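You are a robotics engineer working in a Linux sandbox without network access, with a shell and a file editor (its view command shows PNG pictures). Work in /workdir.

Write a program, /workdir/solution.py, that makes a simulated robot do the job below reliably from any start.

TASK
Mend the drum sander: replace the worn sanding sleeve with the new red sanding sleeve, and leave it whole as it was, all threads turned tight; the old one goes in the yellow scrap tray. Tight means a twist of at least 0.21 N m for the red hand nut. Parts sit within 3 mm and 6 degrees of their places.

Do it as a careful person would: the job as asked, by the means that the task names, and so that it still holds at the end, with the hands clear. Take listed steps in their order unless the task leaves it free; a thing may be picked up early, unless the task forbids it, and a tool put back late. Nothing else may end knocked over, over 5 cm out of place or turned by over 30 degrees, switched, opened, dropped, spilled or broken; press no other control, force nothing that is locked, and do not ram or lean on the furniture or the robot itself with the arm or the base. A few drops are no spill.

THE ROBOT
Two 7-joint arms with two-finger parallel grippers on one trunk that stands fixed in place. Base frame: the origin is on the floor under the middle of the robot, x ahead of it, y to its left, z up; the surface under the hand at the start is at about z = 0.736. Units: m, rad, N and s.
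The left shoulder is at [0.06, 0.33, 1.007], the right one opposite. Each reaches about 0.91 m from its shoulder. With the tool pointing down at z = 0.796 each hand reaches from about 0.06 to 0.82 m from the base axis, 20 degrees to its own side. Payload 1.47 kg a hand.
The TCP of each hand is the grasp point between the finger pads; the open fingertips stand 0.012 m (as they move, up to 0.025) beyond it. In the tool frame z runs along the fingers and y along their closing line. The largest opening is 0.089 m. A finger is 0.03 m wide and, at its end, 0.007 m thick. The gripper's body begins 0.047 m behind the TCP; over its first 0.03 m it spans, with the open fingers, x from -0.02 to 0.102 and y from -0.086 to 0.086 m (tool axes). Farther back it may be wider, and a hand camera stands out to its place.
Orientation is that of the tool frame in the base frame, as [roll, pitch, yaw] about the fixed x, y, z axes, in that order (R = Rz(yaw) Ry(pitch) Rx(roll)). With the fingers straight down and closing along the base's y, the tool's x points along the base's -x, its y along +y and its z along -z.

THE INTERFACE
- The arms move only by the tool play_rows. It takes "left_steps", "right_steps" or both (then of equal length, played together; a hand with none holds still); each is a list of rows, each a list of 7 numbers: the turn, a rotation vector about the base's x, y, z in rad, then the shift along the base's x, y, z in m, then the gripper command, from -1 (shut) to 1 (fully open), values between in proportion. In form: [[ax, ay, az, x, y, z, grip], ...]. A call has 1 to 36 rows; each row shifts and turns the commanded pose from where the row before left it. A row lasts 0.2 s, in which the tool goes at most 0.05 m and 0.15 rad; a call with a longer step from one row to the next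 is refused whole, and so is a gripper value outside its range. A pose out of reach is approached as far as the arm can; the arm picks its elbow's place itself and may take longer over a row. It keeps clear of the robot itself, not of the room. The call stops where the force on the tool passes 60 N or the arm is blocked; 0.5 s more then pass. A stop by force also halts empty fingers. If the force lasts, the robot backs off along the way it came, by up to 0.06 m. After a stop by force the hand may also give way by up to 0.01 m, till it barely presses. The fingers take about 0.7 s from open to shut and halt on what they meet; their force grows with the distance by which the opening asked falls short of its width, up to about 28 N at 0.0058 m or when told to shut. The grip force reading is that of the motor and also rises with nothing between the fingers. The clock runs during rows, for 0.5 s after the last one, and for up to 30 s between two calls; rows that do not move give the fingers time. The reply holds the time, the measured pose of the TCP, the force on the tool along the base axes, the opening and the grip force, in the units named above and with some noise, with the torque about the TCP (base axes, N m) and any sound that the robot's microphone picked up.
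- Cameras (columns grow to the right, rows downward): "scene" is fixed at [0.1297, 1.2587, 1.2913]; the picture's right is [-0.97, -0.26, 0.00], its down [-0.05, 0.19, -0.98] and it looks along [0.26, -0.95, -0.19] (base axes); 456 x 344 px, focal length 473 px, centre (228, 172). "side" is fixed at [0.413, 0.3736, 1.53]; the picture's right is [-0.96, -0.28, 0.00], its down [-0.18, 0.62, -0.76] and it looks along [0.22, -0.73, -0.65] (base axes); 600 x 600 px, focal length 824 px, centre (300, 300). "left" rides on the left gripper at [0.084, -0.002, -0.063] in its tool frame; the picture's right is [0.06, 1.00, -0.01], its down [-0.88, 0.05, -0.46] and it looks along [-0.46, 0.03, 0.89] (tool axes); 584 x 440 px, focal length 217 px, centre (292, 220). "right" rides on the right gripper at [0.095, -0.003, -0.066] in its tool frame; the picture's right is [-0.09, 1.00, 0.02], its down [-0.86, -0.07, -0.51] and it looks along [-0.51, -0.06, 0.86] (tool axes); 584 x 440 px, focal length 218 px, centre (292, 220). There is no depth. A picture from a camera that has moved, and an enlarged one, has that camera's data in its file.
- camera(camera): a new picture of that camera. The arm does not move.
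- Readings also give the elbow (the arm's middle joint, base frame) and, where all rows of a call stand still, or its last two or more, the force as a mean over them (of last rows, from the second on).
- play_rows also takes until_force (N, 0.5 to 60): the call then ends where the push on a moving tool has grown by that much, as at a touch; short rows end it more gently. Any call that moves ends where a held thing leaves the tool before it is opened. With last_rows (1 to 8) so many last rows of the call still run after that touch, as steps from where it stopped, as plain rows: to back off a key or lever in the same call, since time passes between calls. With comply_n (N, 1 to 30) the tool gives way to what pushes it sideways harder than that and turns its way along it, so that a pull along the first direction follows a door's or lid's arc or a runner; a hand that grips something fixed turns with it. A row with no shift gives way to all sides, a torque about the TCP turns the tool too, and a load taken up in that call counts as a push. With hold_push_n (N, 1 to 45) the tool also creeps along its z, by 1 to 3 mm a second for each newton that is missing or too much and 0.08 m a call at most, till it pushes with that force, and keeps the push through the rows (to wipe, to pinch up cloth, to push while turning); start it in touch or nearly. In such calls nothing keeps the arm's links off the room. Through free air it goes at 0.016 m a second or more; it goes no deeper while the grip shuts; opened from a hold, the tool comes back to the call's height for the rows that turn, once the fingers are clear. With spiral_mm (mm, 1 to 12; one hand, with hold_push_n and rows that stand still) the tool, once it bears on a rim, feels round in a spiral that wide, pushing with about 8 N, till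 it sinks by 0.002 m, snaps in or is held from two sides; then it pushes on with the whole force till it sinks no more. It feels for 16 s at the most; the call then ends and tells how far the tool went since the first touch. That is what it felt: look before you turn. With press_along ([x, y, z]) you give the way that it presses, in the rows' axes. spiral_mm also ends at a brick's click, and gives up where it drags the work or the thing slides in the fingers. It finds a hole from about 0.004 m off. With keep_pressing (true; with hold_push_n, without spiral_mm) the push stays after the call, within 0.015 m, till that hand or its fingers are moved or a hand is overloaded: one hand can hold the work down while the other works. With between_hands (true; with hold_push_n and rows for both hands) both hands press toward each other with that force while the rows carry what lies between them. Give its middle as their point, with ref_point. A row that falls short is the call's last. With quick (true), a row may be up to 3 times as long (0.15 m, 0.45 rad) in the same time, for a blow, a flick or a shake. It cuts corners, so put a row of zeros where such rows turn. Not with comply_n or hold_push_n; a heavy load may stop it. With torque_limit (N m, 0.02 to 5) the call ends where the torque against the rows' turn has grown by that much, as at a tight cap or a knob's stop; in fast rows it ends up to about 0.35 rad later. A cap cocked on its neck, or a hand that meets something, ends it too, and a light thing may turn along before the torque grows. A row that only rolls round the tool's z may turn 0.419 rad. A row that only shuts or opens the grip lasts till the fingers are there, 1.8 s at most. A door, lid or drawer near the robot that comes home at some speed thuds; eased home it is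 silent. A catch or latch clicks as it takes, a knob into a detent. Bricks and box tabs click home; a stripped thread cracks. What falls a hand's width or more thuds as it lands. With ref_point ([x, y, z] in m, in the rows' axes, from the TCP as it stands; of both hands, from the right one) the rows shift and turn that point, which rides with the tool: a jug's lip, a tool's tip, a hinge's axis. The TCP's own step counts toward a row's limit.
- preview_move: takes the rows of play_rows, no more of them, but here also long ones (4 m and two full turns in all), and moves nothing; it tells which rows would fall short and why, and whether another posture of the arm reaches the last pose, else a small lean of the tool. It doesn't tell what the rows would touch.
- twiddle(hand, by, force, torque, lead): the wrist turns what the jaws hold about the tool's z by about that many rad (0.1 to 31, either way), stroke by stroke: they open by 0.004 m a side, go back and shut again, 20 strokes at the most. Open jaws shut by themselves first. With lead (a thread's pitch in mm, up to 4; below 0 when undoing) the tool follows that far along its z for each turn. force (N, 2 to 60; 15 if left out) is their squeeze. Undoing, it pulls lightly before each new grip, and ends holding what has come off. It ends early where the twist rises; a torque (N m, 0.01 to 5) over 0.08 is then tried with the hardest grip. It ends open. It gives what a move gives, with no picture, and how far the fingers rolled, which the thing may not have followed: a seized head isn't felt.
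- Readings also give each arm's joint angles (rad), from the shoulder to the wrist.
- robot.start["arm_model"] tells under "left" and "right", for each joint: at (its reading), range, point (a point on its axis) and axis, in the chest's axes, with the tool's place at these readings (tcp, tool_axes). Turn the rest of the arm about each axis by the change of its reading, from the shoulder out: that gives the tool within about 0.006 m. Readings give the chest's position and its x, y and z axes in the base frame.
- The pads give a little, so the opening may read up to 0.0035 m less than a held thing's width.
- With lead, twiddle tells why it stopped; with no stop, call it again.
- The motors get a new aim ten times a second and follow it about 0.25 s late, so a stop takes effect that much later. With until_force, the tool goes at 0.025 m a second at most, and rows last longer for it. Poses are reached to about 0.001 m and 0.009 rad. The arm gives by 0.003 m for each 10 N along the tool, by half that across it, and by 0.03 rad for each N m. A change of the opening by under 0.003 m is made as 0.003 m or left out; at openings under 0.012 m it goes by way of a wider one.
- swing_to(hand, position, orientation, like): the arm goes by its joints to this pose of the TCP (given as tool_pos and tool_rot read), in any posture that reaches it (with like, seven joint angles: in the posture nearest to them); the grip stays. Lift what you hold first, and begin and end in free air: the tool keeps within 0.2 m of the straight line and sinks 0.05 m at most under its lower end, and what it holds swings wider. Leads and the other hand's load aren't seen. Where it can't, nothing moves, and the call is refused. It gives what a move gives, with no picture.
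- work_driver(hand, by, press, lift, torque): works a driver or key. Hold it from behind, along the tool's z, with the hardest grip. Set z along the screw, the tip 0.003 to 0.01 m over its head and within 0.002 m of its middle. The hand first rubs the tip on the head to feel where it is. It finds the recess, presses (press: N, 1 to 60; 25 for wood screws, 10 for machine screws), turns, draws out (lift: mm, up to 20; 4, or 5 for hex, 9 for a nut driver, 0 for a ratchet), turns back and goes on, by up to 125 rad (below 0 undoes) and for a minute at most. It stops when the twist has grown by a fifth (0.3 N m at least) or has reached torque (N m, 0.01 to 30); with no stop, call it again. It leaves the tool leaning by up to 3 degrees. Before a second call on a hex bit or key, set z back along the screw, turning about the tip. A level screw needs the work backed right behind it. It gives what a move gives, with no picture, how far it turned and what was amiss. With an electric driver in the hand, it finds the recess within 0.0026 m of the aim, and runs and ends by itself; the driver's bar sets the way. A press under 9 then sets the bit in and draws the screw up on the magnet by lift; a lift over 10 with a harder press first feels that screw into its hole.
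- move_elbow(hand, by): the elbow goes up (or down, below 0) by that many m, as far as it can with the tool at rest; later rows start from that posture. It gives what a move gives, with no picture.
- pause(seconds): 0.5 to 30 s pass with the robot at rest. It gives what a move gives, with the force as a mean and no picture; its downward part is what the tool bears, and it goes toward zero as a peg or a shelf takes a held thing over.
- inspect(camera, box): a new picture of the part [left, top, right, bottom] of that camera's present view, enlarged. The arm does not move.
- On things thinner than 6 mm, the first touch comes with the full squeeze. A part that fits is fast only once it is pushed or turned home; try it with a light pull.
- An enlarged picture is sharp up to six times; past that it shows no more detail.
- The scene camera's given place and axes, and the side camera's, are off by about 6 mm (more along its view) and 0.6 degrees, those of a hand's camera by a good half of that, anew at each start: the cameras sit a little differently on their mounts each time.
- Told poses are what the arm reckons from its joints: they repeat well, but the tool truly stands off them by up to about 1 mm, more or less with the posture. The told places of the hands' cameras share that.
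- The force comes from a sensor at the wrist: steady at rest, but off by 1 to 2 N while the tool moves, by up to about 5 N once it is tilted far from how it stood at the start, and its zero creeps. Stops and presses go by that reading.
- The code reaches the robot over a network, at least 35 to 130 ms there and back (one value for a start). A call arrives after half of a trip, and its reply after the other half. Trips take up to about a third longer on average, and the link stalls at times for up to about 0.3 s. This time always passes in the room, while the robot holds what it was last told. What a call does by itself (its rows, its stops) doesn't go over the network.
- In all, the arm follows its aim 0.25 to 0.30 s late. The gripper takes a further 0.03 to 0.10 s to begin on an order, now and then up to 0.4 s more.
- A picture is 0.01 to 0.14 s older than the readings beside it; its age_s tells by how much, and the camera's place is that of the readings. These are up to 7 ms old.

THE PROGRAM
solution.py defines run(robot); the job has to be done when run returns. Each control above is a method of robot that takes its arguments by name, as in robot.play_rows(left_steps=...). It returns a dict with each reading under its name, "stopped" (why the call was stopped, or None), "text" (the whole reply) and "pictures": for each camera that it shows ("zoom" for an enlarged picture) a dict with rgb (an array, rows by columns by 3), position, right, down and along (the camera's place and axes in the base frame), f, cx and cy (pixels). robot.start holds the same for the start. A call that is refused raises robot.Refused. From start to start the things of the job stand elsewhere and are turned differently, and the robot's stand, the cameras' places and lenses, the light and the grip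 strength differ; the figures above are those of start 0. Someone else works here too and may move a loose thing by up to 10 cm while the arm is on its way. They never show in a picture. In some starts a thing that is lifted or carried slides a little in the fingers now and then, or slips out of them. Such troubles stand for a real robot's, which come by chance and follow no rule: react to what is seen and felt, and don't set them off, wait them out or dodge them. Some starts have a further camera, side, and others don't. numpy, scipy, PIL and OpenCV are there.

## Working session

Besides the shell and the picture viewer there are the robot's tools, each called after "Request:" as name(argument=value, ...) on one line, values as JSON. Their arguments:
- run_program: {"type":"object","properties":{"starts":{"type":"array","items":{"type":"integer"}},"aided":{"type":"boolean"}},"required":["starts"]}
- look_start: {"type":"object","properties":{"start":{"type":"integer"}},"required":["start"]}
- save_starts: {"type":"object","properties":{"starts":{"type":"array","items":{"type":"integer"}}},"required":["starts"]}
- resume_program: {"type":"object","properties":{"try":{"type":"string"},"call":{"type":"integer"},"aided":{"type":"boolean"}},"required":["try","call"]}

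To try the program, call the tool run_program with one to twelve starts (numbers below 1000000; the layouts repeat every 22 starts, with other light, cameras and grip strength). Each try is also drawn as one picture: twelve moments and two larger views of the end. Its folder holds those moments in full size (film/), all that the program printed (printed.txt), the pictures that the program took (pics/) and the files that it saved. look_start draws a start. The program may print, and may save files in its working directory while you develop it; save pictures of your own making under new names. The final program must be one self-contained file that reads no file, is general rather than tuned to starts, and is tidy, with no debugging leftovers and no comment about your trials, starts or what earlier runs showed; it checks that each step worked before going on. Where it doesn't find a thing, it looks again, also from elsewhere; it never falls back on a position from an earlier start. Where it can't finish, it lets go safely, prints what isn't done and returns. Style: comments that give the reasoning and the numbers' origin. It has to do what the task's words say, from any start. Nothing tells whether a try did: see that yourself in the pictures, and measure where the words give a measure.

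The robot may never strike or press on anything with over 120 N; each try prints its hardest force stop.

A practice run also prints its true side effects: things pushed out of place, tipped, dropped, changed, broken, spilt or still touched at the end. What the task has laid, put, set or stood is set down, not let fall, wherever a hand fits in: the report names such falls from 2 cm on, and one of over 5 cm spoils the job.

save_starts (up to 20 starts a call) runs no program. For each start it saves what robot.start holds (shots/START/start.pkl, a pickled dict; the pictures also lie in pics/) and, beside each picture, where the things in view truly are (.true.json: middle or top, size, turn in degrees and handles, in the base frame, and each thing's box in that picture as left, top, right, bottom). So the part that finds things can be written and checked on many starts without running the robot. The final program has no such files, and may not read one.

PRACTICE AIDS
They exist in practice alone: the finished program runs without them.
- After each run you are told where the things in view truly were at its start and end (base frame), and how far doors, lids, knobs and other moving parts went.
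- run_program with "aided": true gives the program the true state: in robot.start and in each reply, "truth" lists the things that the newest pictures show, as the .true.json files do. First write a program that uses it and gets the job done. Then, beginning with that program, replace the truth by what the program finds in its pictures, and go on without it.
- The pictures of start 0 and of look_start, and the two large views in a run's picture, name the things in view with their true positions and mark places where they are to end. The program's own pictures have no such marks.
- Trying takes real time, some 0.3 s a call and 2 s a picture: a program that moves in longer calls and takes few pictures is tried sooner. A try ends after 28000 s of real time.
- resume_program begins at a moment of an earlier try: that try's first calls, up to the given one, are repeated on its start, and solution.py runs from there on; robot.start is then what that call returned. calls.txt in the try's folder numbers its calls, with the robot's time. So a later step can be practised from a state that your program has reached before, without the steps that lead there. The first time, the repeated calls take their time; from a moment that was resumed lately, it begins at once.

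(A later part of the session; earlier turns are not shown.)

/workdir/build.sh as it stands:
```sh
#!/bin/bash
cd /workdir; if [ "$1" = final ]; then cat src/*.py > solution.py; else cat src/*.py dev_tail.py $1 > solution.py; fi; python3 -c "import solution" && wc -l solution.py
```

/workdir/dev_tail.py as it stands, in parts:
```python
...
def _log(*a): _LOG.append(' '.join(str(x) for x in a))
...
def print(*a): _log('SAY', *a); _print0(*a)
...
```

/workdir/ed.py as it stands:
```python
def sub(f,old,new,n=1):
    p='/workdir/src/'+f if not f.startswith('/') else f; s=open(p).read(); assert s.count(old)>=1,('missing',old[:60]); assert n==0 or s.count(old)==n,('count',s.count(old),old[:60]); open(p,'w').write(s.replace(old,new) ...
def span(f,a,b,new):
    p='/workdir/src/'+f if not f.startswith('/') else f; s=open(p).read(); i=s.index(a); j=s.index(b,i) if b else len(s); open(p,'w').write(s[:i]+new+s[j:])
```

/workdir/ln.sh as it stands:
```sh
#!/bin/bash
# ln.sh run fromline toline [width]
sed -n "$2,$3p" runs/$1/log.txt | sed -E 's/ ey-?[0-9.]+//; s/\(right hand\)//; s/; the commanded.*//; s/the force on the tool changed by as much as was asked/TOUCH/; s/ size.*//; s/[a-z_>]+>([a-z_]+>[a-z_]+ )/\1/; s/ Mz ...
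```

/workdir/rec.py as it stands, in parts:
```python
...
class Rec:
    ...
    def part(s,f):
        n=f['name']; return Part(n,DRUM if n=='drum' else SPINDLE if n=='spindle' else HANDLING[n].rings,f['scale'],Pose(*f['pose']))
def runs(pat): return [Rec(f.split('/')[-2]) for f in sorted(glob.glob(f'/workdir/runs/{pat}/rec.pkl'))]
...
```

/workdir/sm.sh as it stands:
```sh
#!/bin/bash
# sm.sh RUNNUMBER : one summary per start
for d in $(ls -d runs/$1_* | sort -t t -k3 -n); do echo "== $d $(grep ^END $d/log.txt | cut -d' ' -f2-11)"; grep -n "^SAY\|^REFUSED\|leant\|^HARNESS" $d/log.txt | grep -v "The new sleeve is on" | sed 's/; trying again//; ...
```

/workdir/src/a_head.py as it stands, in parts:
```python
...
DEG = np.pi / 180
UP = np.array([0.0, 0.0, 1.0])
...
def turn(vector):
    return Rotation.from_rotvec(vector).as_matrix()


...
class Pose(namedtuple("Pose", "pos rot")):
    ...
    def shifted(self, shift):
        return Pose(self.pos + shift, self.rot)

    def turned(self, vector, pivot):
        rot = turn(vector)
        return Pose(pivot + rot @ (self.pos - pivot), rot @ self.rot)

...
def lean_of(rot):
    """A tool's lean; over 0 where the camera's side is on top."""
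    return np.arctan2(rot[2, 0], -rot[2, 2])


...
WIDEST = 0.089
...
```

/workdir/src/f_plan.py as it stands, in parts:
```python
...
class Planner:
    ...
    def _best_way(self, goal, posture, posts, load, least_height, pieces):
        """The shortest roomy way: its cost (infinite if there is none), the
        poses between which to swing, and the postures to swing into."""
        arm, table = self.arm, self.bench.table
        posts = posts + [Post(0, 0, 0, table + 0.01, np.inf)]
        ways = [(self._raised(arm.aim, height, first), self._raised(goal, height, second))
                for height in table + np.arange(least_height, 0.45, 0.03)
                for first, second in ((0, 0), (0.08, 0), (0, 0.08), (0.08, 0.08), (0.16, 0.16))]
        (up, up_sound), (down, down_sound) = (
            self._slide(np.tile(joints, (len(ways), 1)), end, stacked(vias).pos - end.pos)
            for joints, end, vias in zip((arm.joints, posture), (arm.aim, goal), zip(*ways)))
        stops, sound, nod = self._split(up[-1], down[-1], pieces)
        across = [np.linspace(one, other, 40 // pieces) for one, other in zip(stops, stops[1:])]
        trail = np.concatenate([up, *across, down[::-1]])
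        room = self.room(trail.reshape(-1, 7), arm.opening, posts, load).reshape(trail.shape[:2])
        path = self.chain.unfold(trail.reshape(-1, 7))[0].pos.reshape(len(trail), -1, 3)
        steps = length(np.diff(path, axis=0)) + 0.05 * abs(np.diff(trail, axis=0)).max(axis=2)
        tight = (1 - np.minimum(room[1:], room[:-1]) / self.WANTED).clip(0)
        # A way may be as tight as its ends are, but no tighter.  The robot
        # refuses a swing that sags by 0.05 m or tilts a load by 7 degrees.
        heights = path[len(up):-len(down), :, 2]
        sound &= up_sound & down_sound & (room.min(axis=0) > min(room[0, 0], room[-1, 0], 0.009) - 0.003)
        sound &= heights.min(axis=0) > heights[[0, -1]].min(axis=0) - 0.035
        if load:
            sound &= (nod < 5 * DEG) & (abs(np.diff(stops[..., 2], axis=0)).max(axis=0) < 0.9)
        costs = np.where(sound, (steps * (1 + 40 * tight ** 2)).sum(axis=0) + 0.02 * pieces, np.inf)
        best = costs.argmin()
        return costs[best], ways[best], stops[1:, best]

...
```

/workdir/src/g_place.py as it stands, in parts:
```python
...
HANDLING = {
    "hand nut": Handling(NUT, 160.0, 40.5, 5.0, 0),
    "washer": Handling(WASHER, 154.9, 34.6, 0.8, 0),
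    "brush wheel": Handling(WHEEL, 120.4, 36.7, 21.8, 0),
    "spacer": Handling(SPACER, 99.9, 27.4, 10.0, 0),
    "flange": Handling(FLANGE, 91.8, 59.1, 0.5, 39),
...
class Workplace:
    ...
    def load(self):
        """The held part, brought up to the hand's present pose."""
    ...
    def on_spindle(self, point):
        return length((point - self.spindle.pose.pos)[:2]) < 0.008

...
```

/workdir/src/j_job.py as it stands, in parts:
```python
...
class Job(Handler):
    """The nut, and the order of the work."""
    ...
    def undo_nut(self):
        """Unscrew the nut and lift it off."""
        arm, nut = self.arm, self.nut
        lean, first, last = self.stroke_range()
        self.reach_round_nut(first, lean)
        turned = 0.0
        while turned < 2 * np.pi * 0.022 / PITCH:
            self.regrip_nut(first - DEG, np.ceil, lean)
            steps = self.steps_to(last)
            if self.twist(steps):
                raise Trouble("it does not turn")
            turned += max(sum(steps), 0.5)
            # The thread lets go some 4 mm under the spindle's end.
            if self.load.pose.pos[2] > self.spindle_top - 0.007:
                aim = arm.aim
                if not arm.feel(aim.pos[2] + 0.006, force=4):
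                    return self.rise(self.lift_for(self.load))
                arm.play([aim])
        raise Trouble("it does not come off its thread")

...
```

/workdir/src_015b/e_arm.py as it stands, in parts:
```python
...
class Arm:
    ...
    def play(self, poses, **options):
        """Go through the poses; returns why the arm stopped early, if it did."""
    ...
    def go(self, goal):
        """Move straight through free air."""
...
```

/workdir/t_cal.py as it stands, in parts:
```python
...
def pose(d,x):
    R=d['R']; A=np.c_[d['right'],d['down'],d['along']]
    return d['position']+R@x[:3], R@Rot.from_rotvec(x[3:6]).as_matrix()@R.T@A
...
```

```bash
cd /workdir; cp -r src src_016; ./sm.sh 016 170 6 | grep -v "slipped"; for d in runs/016_*; do echo $d $(grep "tighten" $d/log.txt | grep -o "Mz [-0-9.]*" | tr -d 'Mz' | tr '\n' ' '); done
```

```text
== runs/016_start40 calls 474 pics 80 sim 857.0 real 792 cpu 59
== runs/016_start41 calls 582 pics 108 sim 1039.7 real 977 cpu 114
500:hand nut: it has slid in the fingers
527:hand nut: the fingers did not get it
== runs/016_start42 calls 467 pics 81 sim 862.2 real 792 cpu 59
== runs/016_start43 calls 462 pics 79 sim 849.1 real 763 cpu 61
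== runs/016_start44 calls 564 pics 103 sim 996.2 real 901 cpu 90
== runs/016_start45 calls 519 pics 85 sim 925.1 real 871 cpu 65
284:REFUSED carry_over>go_to_best>travel>swing it found no way there; nothing moved [0.6277218118123467, -0.2548942941337256, 0.9872754495116887] [ 0.1  0.   0.1  2.4  0.
285:REFUSED carry_over>go_to_best>travel>swing it found no way there; nothing moved [0.6277218118123467, -0.2548942941337256, 0.9872754495116887] [-0.   0.   0.1  2.4 -0.
287:REFUSED carry_over>go_to_best>travel>swing it found no way there; nothing moved [0.7070308097815358, -0.24440225710064478, 0.9872754495116887] [ 0.2  0.2 -0.   2.1  0
288:REFUSED carry_over>go_to_best>travel>swing it found no way there; nothing moved [0.7070308097815358, -0.24440225710064478, 0.9872754495116887] [ 0.2  0.2 -0.1  2.1  0
293:REFUSED carry_over>go_to_best>travel>swing it found no way there; nothing moved [0.6277218118123467, -0.2548942941337256, 0.9872754495116887] [ 0.3  0.  -0.1  2.4  0.
296:REFUSED carry_over>go_to_best>travel>swing it found no way there; nothing moved [0.6169407655567115, -0.2726169302603402, 0.9872444766589221] [-0.6 -0.1  0.8  2.5  0.
== runs/016_start46 calls 500 pics 86 sim 914.2 real 827 cpu 74
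353:brush wheel: the fingers did not get it
== runs/016_start47 calls 473 pics 82 sim 835.4 real 752 cpu 58
== runs/016_start52 calls 644 pics 98 sim 1132.4 real 985 cpu 68
395:brush wheel: the fingers did not get it
== runs/016_start53 calls 740 pics 116 sim 1328.1 real 1103 cpu 67
307:hand nut: it does not come off its thread
== runs/016_start58 calls 497 pics 82 sim 869.4 real 823 cpu 58
== runs/016_start61 calls 547 pics 95 sim 997.4 real 924 cpu 85
248:spacer: the fingers did not get it
runs/016_start40 0.070 0.290 0.530
runs/016_start41 -0.110 0.000 0.180 0.380
runs/016_start42 0.060 0.240 0.560
runs/016_start43 0.040 0.210 0.510
runs/016_start44 0.050 0.230 0.480
runs/016_start45 0.050 0.250 0.310 0.560
runs/016_start46 0.100 0.260 0.480
runs/016_start47 0.070 0.240 0.590
runs/016_start52 0.280 0.080 0.260 0.580
runs/016_start53 -0.040 0.210 0.260 0.270 0.300
runs/016_start58 0.040 0.270 0.430
runs/016_start61 0.070 0.330 0.570
```

```bash
cd /workdir; grep -n "FIT.*hand nut\|SAY" runs/016_start53/log.txt | head -42 | sed -E 's/ tilt.* ERR/ ERR/; s/true.*//; s/FIT [a-z_>]*>//' | cut -c1-120
```

```text
24:find_sander hand nut v12 m0.66 [686.  -38.4 900.5] ERR [-0.  -0.4 -3.5] 
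36:FIT measure_sander hand nut v15 m0.80 [685.8 -38.2 903.1] ERR [-0.2 -0.2 -0.9] 
50:sight_nut hand nut v16 m0.79 [685.7 -38.1 902.7] ERR [-0.3 -0.1 -1.3] 
55:sight_nut hand nut v17 m0.79 [685.8 -38.2 903.2] ERR [-0.2 -0.2 -0.8] 
65:sight_nut hand nut v18 m0.80 [685.8 -38.2 903.5] ERR [-0.2 -0.2 -1.5] 
70:sight_nut hand nut v19 m0.79 [685.6 -38.2 904.3] ERR [-0.4 -0.2 -0.7] 
75:sight_nut hand nut v20 m0.80 [685.8 -38.2 904.8] ERR [-0.2 -0.2 -1.2] 
82:sight_nut hand nut v21 m0.80 [685.8 -38.2 905.4] ERR [-0.2 -0.2 -0.6] 
87:sight_nut hand nut v22 m0.80 [685.8 -38.3 905.8] ERR [-0.2 -0.3 -1.2] 
94:sight_nut hand nut v23 m0.80 [685.8 -38.2 906.5] ERR [-0.2 -0.2 -1.5] 
100:sight_nut hand nut v24 m0.79 [685.5 -38.2 907.2] ERR [-0.5 -0.2 -0.8] 
107:sight_nut hand nut v25 m0.79 [685.7 -38.2 907.7] ERR [-0.3 -0.2 -1.3] 
112:sight_nut hand nut v26 m0.80 [685.7 -38.2 908.1] ERR [-0.3 -0.2 -0.9] 
121:sight_nut hand nut v27 m0.80 [685.8 -38.2 908.4] ERR [-0.2 -0.2 -1.6] 
126:sight_nut hand nut v28 m0.81 [685.9 -38.2 908.6] ERR [-0.1 -0.2 -1.4] 
133:sight_nut hand nut v29 m0.81 [685.9 -38.3 908.6] ERR [-0.1 -0.3 -1.4] 
145:sight_nut hand nut v30 m0.78 [685.7 -38.1 908.5] ERR [-0.3 -0.1 -1.5] 
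150:sight_nut hand nut v31 m0.80 [685.8 -38.2 908.7] ERR [-0.2 -0.2 -1.3] 
161:sight_nut hand nut v32 m0.80 [685.8 -38.3 909. ] ERR [-0.2  0.7 -1. ] 
166:sight_nut hand nut v33 m0.78 [685.6 -38.1 908.5] ERR [-0.4 -0.1 -1.5] 
171:sight_nut hand nut v34 m0.81 [685.7 -38.2 908.7] ERR [-0.3 -0.2 -1.3] 
178:sight_nut hand nut v35 m0.81 [686.1 -38.3 908.9] ERR [ 0.1 -0.3 -1.1] 
183:sight_nut hand nut v36 m0.82 [685.9 -38.3 908.6] ERR [-0.1  0.7 -1.4] 
188:sight_nut hand nut v37 m0.81 [686.2 -38.3 908.5] ERR [ 0.2 -0.3 -1.5] 
195:sight_nut hand nut v38 m0.79 [685.6 -38.2 908.9] ERR [ 0.6 -0.2 -1.1] 
200:sight_nut hand nut v39 m0.80 [685.8 -38.2 909. ] ERR [-0.2  0.8 -1. ] 
212:sight_nut hand nut v40 m0.82 [685.9 -38.2 908.7] ERR [-0.1  0.8 -1.3] 
217:sight_nut hand nut v41 m0.81 [685.9 -38.3 908.8] ERR [-0.1  0.7 -1.2] 
226:sight_nut hand nut v42 m0.81 [685.8 -38.3 908.9] ERR [-0.2 -0.3 -1.1] 
231:sight_nut hand nut v43 m0.79 [685.8 -38.3 908.8] ERR [-0.2  0.7 -1.2] 
238:sight_nut hand nut v44 m0.80 [685.8 -38.3 908.8] ERR [-0.2  0.7 -1.2] 
243:sight_nut hand nut v45 m0.80 [685.6 -38.2 908.7] ERR [ 0.6 -0.2 -1.3] 
248:sight_nut hand nut v46 m0.79 [685.7 -38.3 908.8] ERR [ 0.7  0.7 -1.2] 
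261:sight_nut hand nut v47 m0.82 [686.  -38.3 908.7] ERR [ 0.  -0.3 -1.3] 
266:sight_nut hand nut v48 m0.80 [686.  -38.3 908.7] ERR [-0.  -0.3 -1.3] 
274:sight_nut hand nut v49 m0.79 [685.7 -38.2 908.7] ERR [-0.3 -0.2 -1.3] 
279:sight_nut hand nut v50 m0.76 [685.5 -38.2 908.6] ERR [ 0.5 -0.2 -1.4] 
289:sight_nut hand nut v51 m0.80 [686.  -38.3 908.7] ERR [-0.   0.7 -1.3] 
294:sight_nut hand nut v52 m0.81 [686.1 -38.2 908.6] ERR [ 0.1 -0.2 -1.4] 
303:sight_nut hand nut v53 m0.81 [686.1 -38.3 908.8] ERR [ 0.1 -0.3 -1.2] 
307:SAY hand nut: it does not come off its thread; trying again
309:measure_load hand nut v54 m0.71 [685.4 -37.7 926.1] ERR [ 0.4  0.3 -1.9] 
```

```bash
cd /workdir; ./ln.sh 016_start53 36 38; ./ln.sh 016_start53 160 172; ./ln.sh 016_start53 304 309; n=$(grep -n tighten runs/016_start53/log.txt | head -1 | cut -d: -f1); sed -n "$((n-9)),$((n+8))p" runs/016_start53/log.txt | sed -E 's/ q \[.*ey-?[0-9.]+//; s/[a-z_>]+>([a-z_]+>[a-z_]+ )/\1/' | cut -c1-180
```

```text
FIT measure_sander hand nut v15 m0.80 [685.8 -38.2 903.1] tilt [0. 0.] T0 s0.935 ERR [-0.2 -0.2 -0.9] true tilt 0
FIT measure_sander brush wheel v15 m0.86 [685.8 -38.3 869.5] tilt [0. 0.] T0 s0.937 ERR [-0.2 -0.3 0.5] true tilt 0
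 #43 t77 reach_round_nut>set_fingers p [686. -38.4 954.9] h-35 l3 F [-0.6 0.1 0.4] w54.9 g0 q [-0. -0. 1.5 1.1]
 #164 t284 let_go>set_fingers p [685.8 -38.4 927.9] h85 l3 F [-0.5 0.1 -0.2] w54.9 g0 q [ 0.3 -0.2 1.4 -1. ]
FIT regrip_nut>sight_nut hand nut v32 m0.80 [685.8 -38.3 909. ] tilt [0. 0.] T0 s0.936 ERR [-0.2 0.7 -1. ] true tilt 0
 #166 t288 undo_nut>regrip_nut p [685.7 -38.2 927.7] h-35 l3 F [-0.1 -0.1 -0.2] w54.9 g0 q [-0.1 -0. 1.4 1.1]
 #167 t289 grasp>set_fingers p [685.6 -38.1 927.8] h-35 l3 F [ 0. 0. -0.1] w38.1 g28 q [-0.1 -0. 1.4 1.1]
 #168 t293 undo_nut>twist p [685.6 -38. 927.8] h85 l3 F [-0.7 0.3 -0.2] w38.1 g28 q [ 0.3 -0.2 1.4 -1. ]
 #169 t294 let_go>set_fingers p [685.6 -38. 927.8] h85 l3 F [-0.7 0.3 -0.2] w54.2 g0 q [ 0.3 -0.2 1.4 -1. ]
FIT regrip_nut>sight_nut hand nut v33 m0.78 [685.6 -38.1 908.5] tilt [0. 0.] T0 s0.936 ERR [-0.4 -0.1 -1.5] true tilt 0
 #171 t298 undo_nut>regrip_nut p [685.8 -37.7 927.1] h-35 l3 F [-0.5 0.1 -0.1] w54.9 g0 q [-0.1 0. 1.4 1.1]
 #172 t299 grasp>set_fingers p [685.8 -37.8 927.2] h-35 l3 F [-0.4 0.1 -0.1] w37.4 g28 q [-0.1 0. 1.4 1.1]
 #173 t303 undo_nut>twist p [685.8 -37.7 927.2] h85 l3 F [-0.9 -0.1 -0.2] w37.4 g28 q [ 0.3 -0.2 1.4 -1. ]
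 #174 t304 let_go>set_fingers p [685.9 -37.7 927.2] h85 l3 F [-0.7 -0.2 -0.2] w54.9 g0 q [ 0.3 -0.2 1.4 -1. ]
FIT regrip_nut>sight_nut hand nut v34 m0.81 [685.7 -38.2 908.7] tilt [0. 0.] T0 s0.936 ERR [-0.3 -0.2 -1.3] true tilt 0
 #176 t308 undo_nut>regrip_nut p [685.3 -37.5 926.5] h-35 l3 F [-0.2 0. -0.2] w54.9 g0 q [-0. -0. 1.4 1.1]
 #308 t546 undo_nut>regrip_nut p [685.8 -38.2 928. ] h-35 l3 F [-0.3 0.5 -0.1] w54.9 g0 q [-0.1 -0. 1.4 1.1]
 #309 t548 grasp>set_fingers p [685.8 -38.3 927.9] h-35 l3 F [-0.3 0.5 -0.1] w38.1 g28 q [-0.1 -0. 1.4 1.1]
 #310 t552 undo_nut>twist p [686. -38.4 928. ] h85 l3 F [-0.9 -0.7 1.6] w38.1 g28 q [ 0.3 -0.2 1.4 -1. ]
SAY hand nut: it does not come off its thread; trying again
 #311 t553 back_off>feel until_for=8 p [685.3 -37.6 945.8] h85 l3 F [-0.4 0.1 -0.5] w38.1 g28 q [ 0.3 -0.2 1.4 -1. ]
FIT transfer>measure_load hand nut v54 m0.71 [685.4 -37.7 926.1] tilt [-0.1 -0.1] T0 s0.936 ERR [ 0.4 0.3 -1.9] true tilt 0
  #721 t1292 settle>go  p [685.1 -38.4 921.3] h85 l3 F [ 0.1  0.6 -0.2] Mz -0.030 w55.6 g0
  #722 t1293 settle>go  p [685.1 -38.4 921.3] h85 l3 F [ 0.1  0.6 -0.2] Mz -0.030 w55.6 g0
  #723 t1294 settle>go  p [686.  -38.2 919.8] h85 l3 F [ 0.1  0.6 -0.3] Mz -0.030 w55.6 g0
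  #724 t1296 grasp>set_fingers  p [685.6 -38.2 920. ] h85 l3 F [ 0.2  0.5 -0.2] Mz -0.010 w38.1 g28
  #725 t1301 screw_on>twist torque_li=0.1 p [685.5 -38.1 919.7] h6 l3 F [-0.1  0.7  0.2] Mz -0.150 w37.4 g27 stopped in row 19 (right hand): the torque grew by the amount asked; th
  #726 t1302 let_go>set_fingers  p [685.5 -38.2 919.7] h7 l3 F [ 0.3  0.4 -0.1] Mz -0.030 w54.9 g0
FIT regrip_nut>sight_nut hand nut v114 m0.75 [685.6 -38.2 900.2] tilt [0. 0.] T0 s0.936 ERR [-0.4 -0.2 -1.8] true tilt 0 size [0.042, 0.038, 0.021]
  #728 t1305 screw_on>regrip_nut  p [685.5 -37.9 919.6] h67 l3 F [ 0.3  0.3 -0.3] Mz -0.030 w54.9 g0
  #729 t1307 grasp>set_fingers  p [685.6 -38.  919.8] h67 l3 F [ 0.3  0.1 -0.3] Mz -0.030 w38.1 g28
  #730 t1315 tighten>twist torque_li=0.3299089341412721 p [685.6 -38.1 919.8] h52 l3 F [ 0.2  0.7 -0.2] Mz -0.040 w38.1 g28 stopped in row 28 (right hand): the torque grew by the a
  #731 t1316 tighten>twist  p [685.6 -38.1 919.8] h52 l3 F [ 0.4  0.5 -0.1] Mz 0.210 w38.1 g28
  #732 t1318 tighten>twist  p [685.6 -38.1 919.8] h52 l3 F [ 0.4  0.5 -0.1] Mz 0.260 w38.1 g27
  #733 t1319 tighten>twist  p [685.6 -38.1 919.8] h51 l3 F [0.8 0.6 0. ] Mz 0.270 w38.1 g27
  #734 t1320 tighten>twist  p [685.6 -38.1 919.8] h51 l3 F [0.7 0.5 0.2] Mz 0.300 w38.1 g28
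  #735 t1321 let_go>set_fingers  p [685.6 -38.1 919.8] h50 l3 F [ 0.   0.5 -0.1] Mz -0.040 w54.9 g0
FIT screw_on>sight_nut hand nut v115 m0.80 [685.7 -38.3 900.3] tilt [0. 0.] T0 s0.936 ERR [-0.3 -0.3 -1.7] true tilt 0 size [0.042, 0.038, 0.021]
  #737 t1323 rise>feel until_for=10 p [685.8 -38.2 944.9] h50 l3 F [ 0.4  0.5 -0.2] Mz -0.020 w54.9 g0
  #738 t1325 travel>go  p [671.9 -44.8 980.9] h50 l3 F [ 0.1  0.5 -0.7] Mz -0.030 w54.9 g0
```

```bash
cd /workdir; python3 - <<'E'
from rec import *
for r in runs('01[56]_*'):
    u=[f for f in r.fits if 'undo_nut' in f['where']]; s=[f for f in r.fits if 'screw_on' in f['where'] and 'sight_nut' in f['where']]
    if not u or not s: continue
    top=r.d['table']+.1765*r.d['scale']; seat=r.d['table']+.160*r.d['scale']
    print(r.run,'strokes',len(u),len(s),'last undo foot-top %.1f'%((u[-1]['pose'][0][2]-top)*1e3),'first screw %.1f'%((s[0]['pose'][0][2]-top)*1e3),'end-seat %.1f'%((s[-1]['pose'][0][2]-seat)*1e3),'s %.3f'%r.d['scale'], [l.strip() for l in open(f'runs/{r.run}/log.txt') if l.startswith('TOUCHERR')])
E
```

```text
015_start13 strokes 9 12 last undo foot-top -5.1 first screw -4.7 end-seat 0.4 s 0.954 ['TOUCHERR -0.6']
015_start15 strokes 11 13 last undo foot-top -2.3 first screw -3.0 end-seat 0.5 s 0.931 ['TOUCHERR -1.1']
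015_start16 strokes 10 12 last undo foot-top -5.0 first screw -4.1 end-seat 0.8 s 0.959 ['TOUCHERR 0.0']
015_start18 strokes 9 12 last undo foot-top -5.0 first screw -4.3 end-seat 0.6 s 0.967 ['TOUCHERR -0.2']
015_start20 strokes 10 12 last undo foot-top -4.4 first screw -5.0 end-seat 0.4 s 0.925 ['TOUCHERR -0.9']
015_start21 strokes 9 11 last undo foot-top -5.3 first screw -4.6 end-seat 1.1 s 0.934 ['TOUCHERR -0.2']
015_start4 strokes 7 11 last undo foot-top -4.9 first screw -4.7 end-seat 0.8 s 0.958 ['TOUCHERR 0.2']
015_start6 strokes 8 12 last undo foot-top -4.2 first screw -3.4 end-seat 0.4 s 0.953 ['TOUCHERR -0.1']
015_start7 strokes 7 11 last undo foot-top -4.4 first screw -4.5 end-seat 0.8 s 0.933 ['TOUCHERR -1.0']
016_start40 strokes 9 12 last undo foot-top -5.8 first screw -4.8 end-seat 0.5 s 0.964 ['TOUCHERR 0.2']
016_start41 strokes 7 11 last undo foot-top -6.1 first screw -5.2 end-seat -0.1 s 0.909 ['TOUCHERR 0.1']
016_start42 strokes 10 12 last undo foot-top -4.6 first screw -5.3 end-seat -0.1 s 0.927 ['TOUCHERR -0.6']
016_start43 strokes 9 11 last undo foot-top -5.4 first screw -5.3 end-seat 0.7 s 0.940 ['TOUCHERR 0.0']
016_start44 strokes 8 12 last undo foot-top -4.9 first screw -4.7 end-seat -0.0 s 0.970 ['TOUCHERR 0.1']
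016_start45 strokes 9 13 last undo foot-top -4.0 first screw -3.9 end-seat 0.0 s 0.982 ['TOUCHERR -0.4']
016_start46 strokes 8 11 last undo foot-top -6.3 first screw -5.6 end-seat -0.1 s 0.925 ['TOUCHERR 0.1']
016_start47 strokes 10 12 last undo foot-top -5.3 first screw -4.2 end-seat 0.0 s 0.918 ['TOUCHERR 0.6']
016_start52 strokes 17 19 last undo foot-top -5.4 first screw -6.1 end-seat 0.3 s 0.931 ['TOUCHERR -0.8']
016_start53 strokes 38 17 last undo foot-top -7.1 first screw -7.3 end-seat -0.1 s 0.936 ['TOUCHERR -0.3']
016_start58 strokes 10 13 last undo foot-top -4.2 first screw -3.2 end-seat -0.2 s 0.916 ['TOUCHERR -0.4']
016_start61 strokes 9 11 last undo foot-top -6.3 first screw -5.2 end-seat 0.1 s 0.912 ['TOUCHERR -0.4']
```

```bash
cd /workdir; python3 - <<'E'
from ed import *
sub('j_job.py','''            # The thread lets go some 4 mm under the spindle's end.
            if self.load.pose.pos[2] > self.spindle_top - 0.007:
''','''            # The thread lets go some 5 mm under the spindle's end; from well
            # before that, a light pull tries whether the nut is free.
            if self.load.pose.pos[2] > self.spindle_top - 0.011:
''')
E
sed -n 277,305p runs/016_start45/log.txt | sed -E 's/ ey-?[0-9.]+//; s/[a-z_>]+>([a-z_]+>[a-z_]+ )/\1/; s/ F \[.*g[0-9]+//; s/it found no way there; nothing moved//; s/([0-9]\.[0-9]{3})[0-9]+/\1/g; s/ tilt.*//' | cut -c1-170; echo; ./ln.sh 016_start41 488 545 | grep "FIT\|SAY\|grasp\|feel" | cut -c1-170
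```

```text
  #268 t476 settle>go  p [ 526.7 -575.6  881.7] h-43 l49 q [-0.1  0.8 -0.5 -0.3]
  #269 t477 settle>go  p [ 525.6 -576.2  880.6] h-43 l49 q [-0.1  0.8 -0.5 -0.3]
  #270 t478 settle>go  p [ 525.7 -576.2  880.7] h-43 l49 q [-0.1  0.8 -0.5 -0.3]
  #271 t483 come_down_on>feel until_for=4.0 p [ 525.8 -575.6  800.7] h-43 l49 q [-0.   0.5 -0.7 -0. ]
  #272 t484 grasp>set_fingers  p [ 525.7 -575.7  800.7] h-43 l49 q [-0.   0.5 -0.7 -0.1]
  #273 t489 rise>feel until_for=10 p [ 526.  -575.4  881.2] h-43 l49 q [-0.1  0.8 -0.5 -0.3]
FIT transfer>measure_load new sleeve v50 m0.96 [ 531.  -579.9  845.4]
REFUSED travel>swing  [0.627, -0.254, 0.987] [ 0.1  0.   0.1  2.4  0.  -0.1 -0. ]
REFUSED travel>swing  [0.627, -0.254, 0.987] [-0.   0.   0.1  2.4 -0.1 -0.1  0.1]
  #275 t491 travel>go  p [ 525.8 -575.2  946.4] h-43 l49 q [-0.3  1.4 -0.4 -0.9]
REFUSED travel>swing  [0.707, -0.244, 0.987] [ 0.2  0.2 -0.   2.1  0.1 -0.1 -0.1]
REFUSED travel>swing  [0.707, -0.244, 0.987] [ 0.2  0.2 -0.1  2.1  0.3 -0.1 -0.2]
  #276 t493 travel>go  p [ 455.2 -538.1  986.3] h-43 l49 q [-0.2  1.7 -0.6 -1.3]
  #277 t494 travel>swing dq 0.02 p [ 499.3 -467.   987.2] h-30 l49 q [-0.1  1.7 -0.5 -1.3]
  #278 t496 travel>swing dq 0.07 p [ 541.2 -397.6  987. ] h-18 l49 q [-0.1  1.7 -0.4 -1.4]
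  #279 t497 travel>swing dq 0.23 p [ 585.  -326.6  988.1] h-5 l49 q [-0.1  1.9 -0.3 -1.7]
REFUSED travel>swing  [0.627, -0.254, 0.987] [ 0.3  0.  -0.1  2.4  0.3 -0.1 -0.2]
  #280 t499 travel>swing dq 0.15 p [ 595.5 -308.3  987.1] h-2 l49 q [-0.1  2.1 -0.3 -1.9]
  #281 t501 travel>swing dq 0.18 p [ 605.8 -291.2  988.2] h1 l49 q [ 0.2  2.4 -0.3 -2.3]
REFUSED travel>swing  [0.616, -0.272, 0.987] [-0.6 -0.1  0.8  2.5  0.4 -0.1 -0.3]
  #282 t502 travel>go  p [ 525.8 -296.   986.7] h1 l49 q [ 0.2  2.4 -0.2 -2.2]
  #283 t503 travel>swing dq 0.04 p [ 551.2 -285.9  986.9] h3 l49 q [-0.1  2.  -0.3 -1.8]
  #284 t505 travel>swing dq 0.15 p [ 576.7 -275.   987.3] h5 l49 q [ 0.6  1.3 -0.1 -1.1]
  #285 t507 travel>swing dq 0.22 p [ 602.1 -265.8  987.2] h6 l49 q [ 0.3  0.6 -0.1 -0.5]
  #286 t509 travel>swing dq 0.62 p [ 627.6 -254.8  987.1] h8 l49 q [ 0.4  0.2 -0.1 -0.2]
  #287 t510 travel>go  p [ 706.9 -244.4  987.2] h8 l49 q [ 0.1 -0.2 -0.1  0.2]
MERIT 35 of 35
FIT line_up>measure_load new sleeve v51 m0.97 [ 713.8 -243.4  951. ]
FIT mount>line_up drum v51 m0.94 [ 714.6 -243.6  798. ]

FIT take>confirm hand nut v85 m0.85 [540.7 -61.8 754.4] tilt [-0. -0.] T0 s0.909 ERR [-0.3 0.2 -0.6] true tilt 0
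 #441 t761 come_down_on>feel until_for=4.0 p [540.3 -61.9 773.3] h30 l-0 F [ 0.6 0.3 -0.6] w54.0 g0 q [ 0. -0. 0.7 0. ]
 #442 t762 grasp>set_fingers p [540.6 -61.8 773.4] h30 l-0 F [ 0.7 0.2 -0.4] w36.8 g28 q [ 0. -0. 0.7 0. ]
 #443 t767 rise>feel until_for=10 p [541.3 -61.7 853.8] h30 l-0 F [ 0.8 0.1 -1. ] w36.8 g28 q [ 0. -0. 0.9 -0. ]
FIT transfer>measure_load hand nut v86 m0.73 [540.8 -61.7 834.2] tilt [-1.1 -1.1] T2 s0.909 ERR [-1.2 -0.7 -0.8] true tilt 0
FIT line_up>measure_load hand nut v87 m0.70 [ 673. -138. 933.2] tilt [-1.3 -0.5] T1 s0.909 ERR [-1. 0. -0.8] true tilt 0
SAY hand nut: it has slid in the fingers; trying again
 #449 t774 back_off>feel until_for=8 p [ 673.2 -137.9 947.2] h17 l-0 F [ 0.7 0.2 -0.9] w36.4 g28 q [ 0. -0. 1.3 0. ]
FIT transfer>measure_load hand nut v88 m0.70 [ 672.8 -137.9 932.9] tilt [-1.1 -0.4] T1 s0.909 ERR [-1.2 0.1 -1.1] true tilt 0
FIT set_down>measure_load hand nut v89 m0.73 [540.1 -60.6 834.6] tilt [-1. -0.6] T1 s0.909 ERR [-0.9 -0.6 -1.4] true tilt 0
 #456 t786 lower_load>feel until_for=3 p [540.2 -60.1 769.3] h29 l-1 F [ 0.6 0. -0.2] w36.4 g28 q [ 0. -0. 0.7 0. ] stopped in row 20 : TOUCH
 #457 t787 lower_load>feel until_for=3 p [540.3 -60. 769.3] h29 l-1 F [ 0.5 0.1 -0.4] w36.4 g28 q [ 0. -0. 0.7 0. ] stopped in row 2 : TOUCH
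 #459 t793 rise>feel until_for=10 p [540.7 -59.8 849.4] h29 l-0 F [ 0.8 0.3 -0.5] w54.3 g0 q [ 0. -0. 0.9 0. ]
FIT set_down>confirm hand nut v90 m0.84 [539.8 -59.7 754.3] tilt [-0. -0.] T0 s0.909 ERR [-0.2 0.3 -0.7] true tilt 0
FIT take>confirm hand nut v91 m0.86 [539.6 -59.8 754.2] tilt [-0. -0.] T0 s0.909 ERR [-0.4 0.2 -0.8] true tilt 0
 #471 t808 come_down_on>feel until_for=4.0 p [539.8 -59.8 772.8] h29 l0 F [ 0.7 0.2 -0.3] w54.3 g0 q [ 0. -0. 0.7 0. ]
 #472 t810 grasp>set_fingers p [539.8 -59.7 772.8] h29 l0 F [ 0.7 0.2 -0.4] w0.0 g21 q [ 0. -0. 0.7 0. ]
SAY hand nut: the fingers did not get it; trying again
 #474 t816 back_off>feel until_for=10 p [539.6 -59.8 855.1] h29 l0 F [ 0.7 -0.1 -0.6] w53.6 g0 q [ 0. -0. 0.9 0. ]
FIT seek>sightings hand nut v93 m0.82 [570.9 -16. 754.8] tilt [-0.5 0.2] T1 s0.909 ERR [-0.1 0. -0.2] true tilt 0
FIT seek>sightings hand nut v93 m0.82 [570.9 -16. 754.9] tilt [-0.5 0.2] T1 s0.909 ERR [-0.1 0. -0.1] true tilt 0
FIT seek>sightings hand nut v93 m0.69 [571.5 -13.6 756.7] tilt [ -5.7 -19. ] T20 s0.909 ERR [0.5 2.4 1.7] true tilt 0
FIT seek>sightings hand nut v93 m0.69 [571.6 -17.6 754.6] tilt [-5.6 10. ] T12 s0.909 ERR [ 0.6 -1.6 -0.4] true tilt 0
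FIT seek>sightings hand nut v93 m0.22 [578.6 -21.9 756.6] tilt [-50. 28.] T89 s0.909 ERR [ 7.6 -5.9 1.6] true tilt 0
FIT seek>sightings hand nut v93 m0.18 [580. -11.5 757.9] tilt [25.7 51.2] T91 s0.909 ERR [9. 4.5 2.9] true tilt 0
FIT seek>sightings hand nut v93 m0.55 [570.7 -15.8 763.2] tilt [ 5. 17.6] T161 s0.909 ERR [-0.3 0.2 8.2] true tilt 0
FIT seek>sightings hand nut v93 m0.48 [571.9 -17.3 758. ] tilt [ 10.6 -12.4] T163 s0.909 ERR [ 0.9 -1.3 3. ] true tilt 0
```

```bash
cd /workdir; python3 - <<'E'
from ed import *
sub('f_plan.py','(nod < 5 * DEG)','(nod < 3 * DEG)')
sub('f_plan.py','or tilts a load by 7 degrees.','or tilts a load by a few degrees.')
E
cat > h_drop.py <<'E'


# ---- practice harness: open the fingers in mid-air to test the recovery
_carry0 = Job.carry_over; _H = {}
def _carry(self, foot):
    _carry0(self, foot); part, arm = self.load, self.arm
    if not _H:
        rng = _H['rng'] = np.random.default_rng(int(abs(self.camera.place[0]) * 1e7))
        _H['plan'] = {(n, rng.random() < .5 and n != 'worn sleeve' or n == 'new sleeve') for n in rng.choice(list(HANDLING), 3, False, p=[.25, .05, .1, .2, .05, .15, .2])}
        _print0('HARNESS', [(str(a), bool(b)) for a, b in _H['plan']])
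    rng = _H['rng']; key = (part.name, bool(self.on_spindle(foot)))
    if key not in _H['plan']: return
    _H['plan'].remove(key); _log('HARNESS drop', key)
    way = turn(rng.uniform(0, 6.28) * UP) @ [1, 0, 0]
    if key[1]: arm.go(arm.aim.shifted(rng.uniform(.008, .04) * way))
    else:
        arm.go(arm.aim.shifted(.04 * UP))
        arm.go(arm.aim.turned(arm.aim.rot[:, 1] * (45 if lean_of(arm.aim.rot) < .4 else -35) * DEG, self.load.middle))
    self.load; arm.asked_opening = WIDEST
    arm.play([arm.aim.shifted(k * .004 * way) for k in range(1, 4)] + [arm.aim.shifted(.012 * way)] * 2)
Job.carry_over = _carry
E
./build.sh h_drop.py
```

```text
2114 solution.py
```

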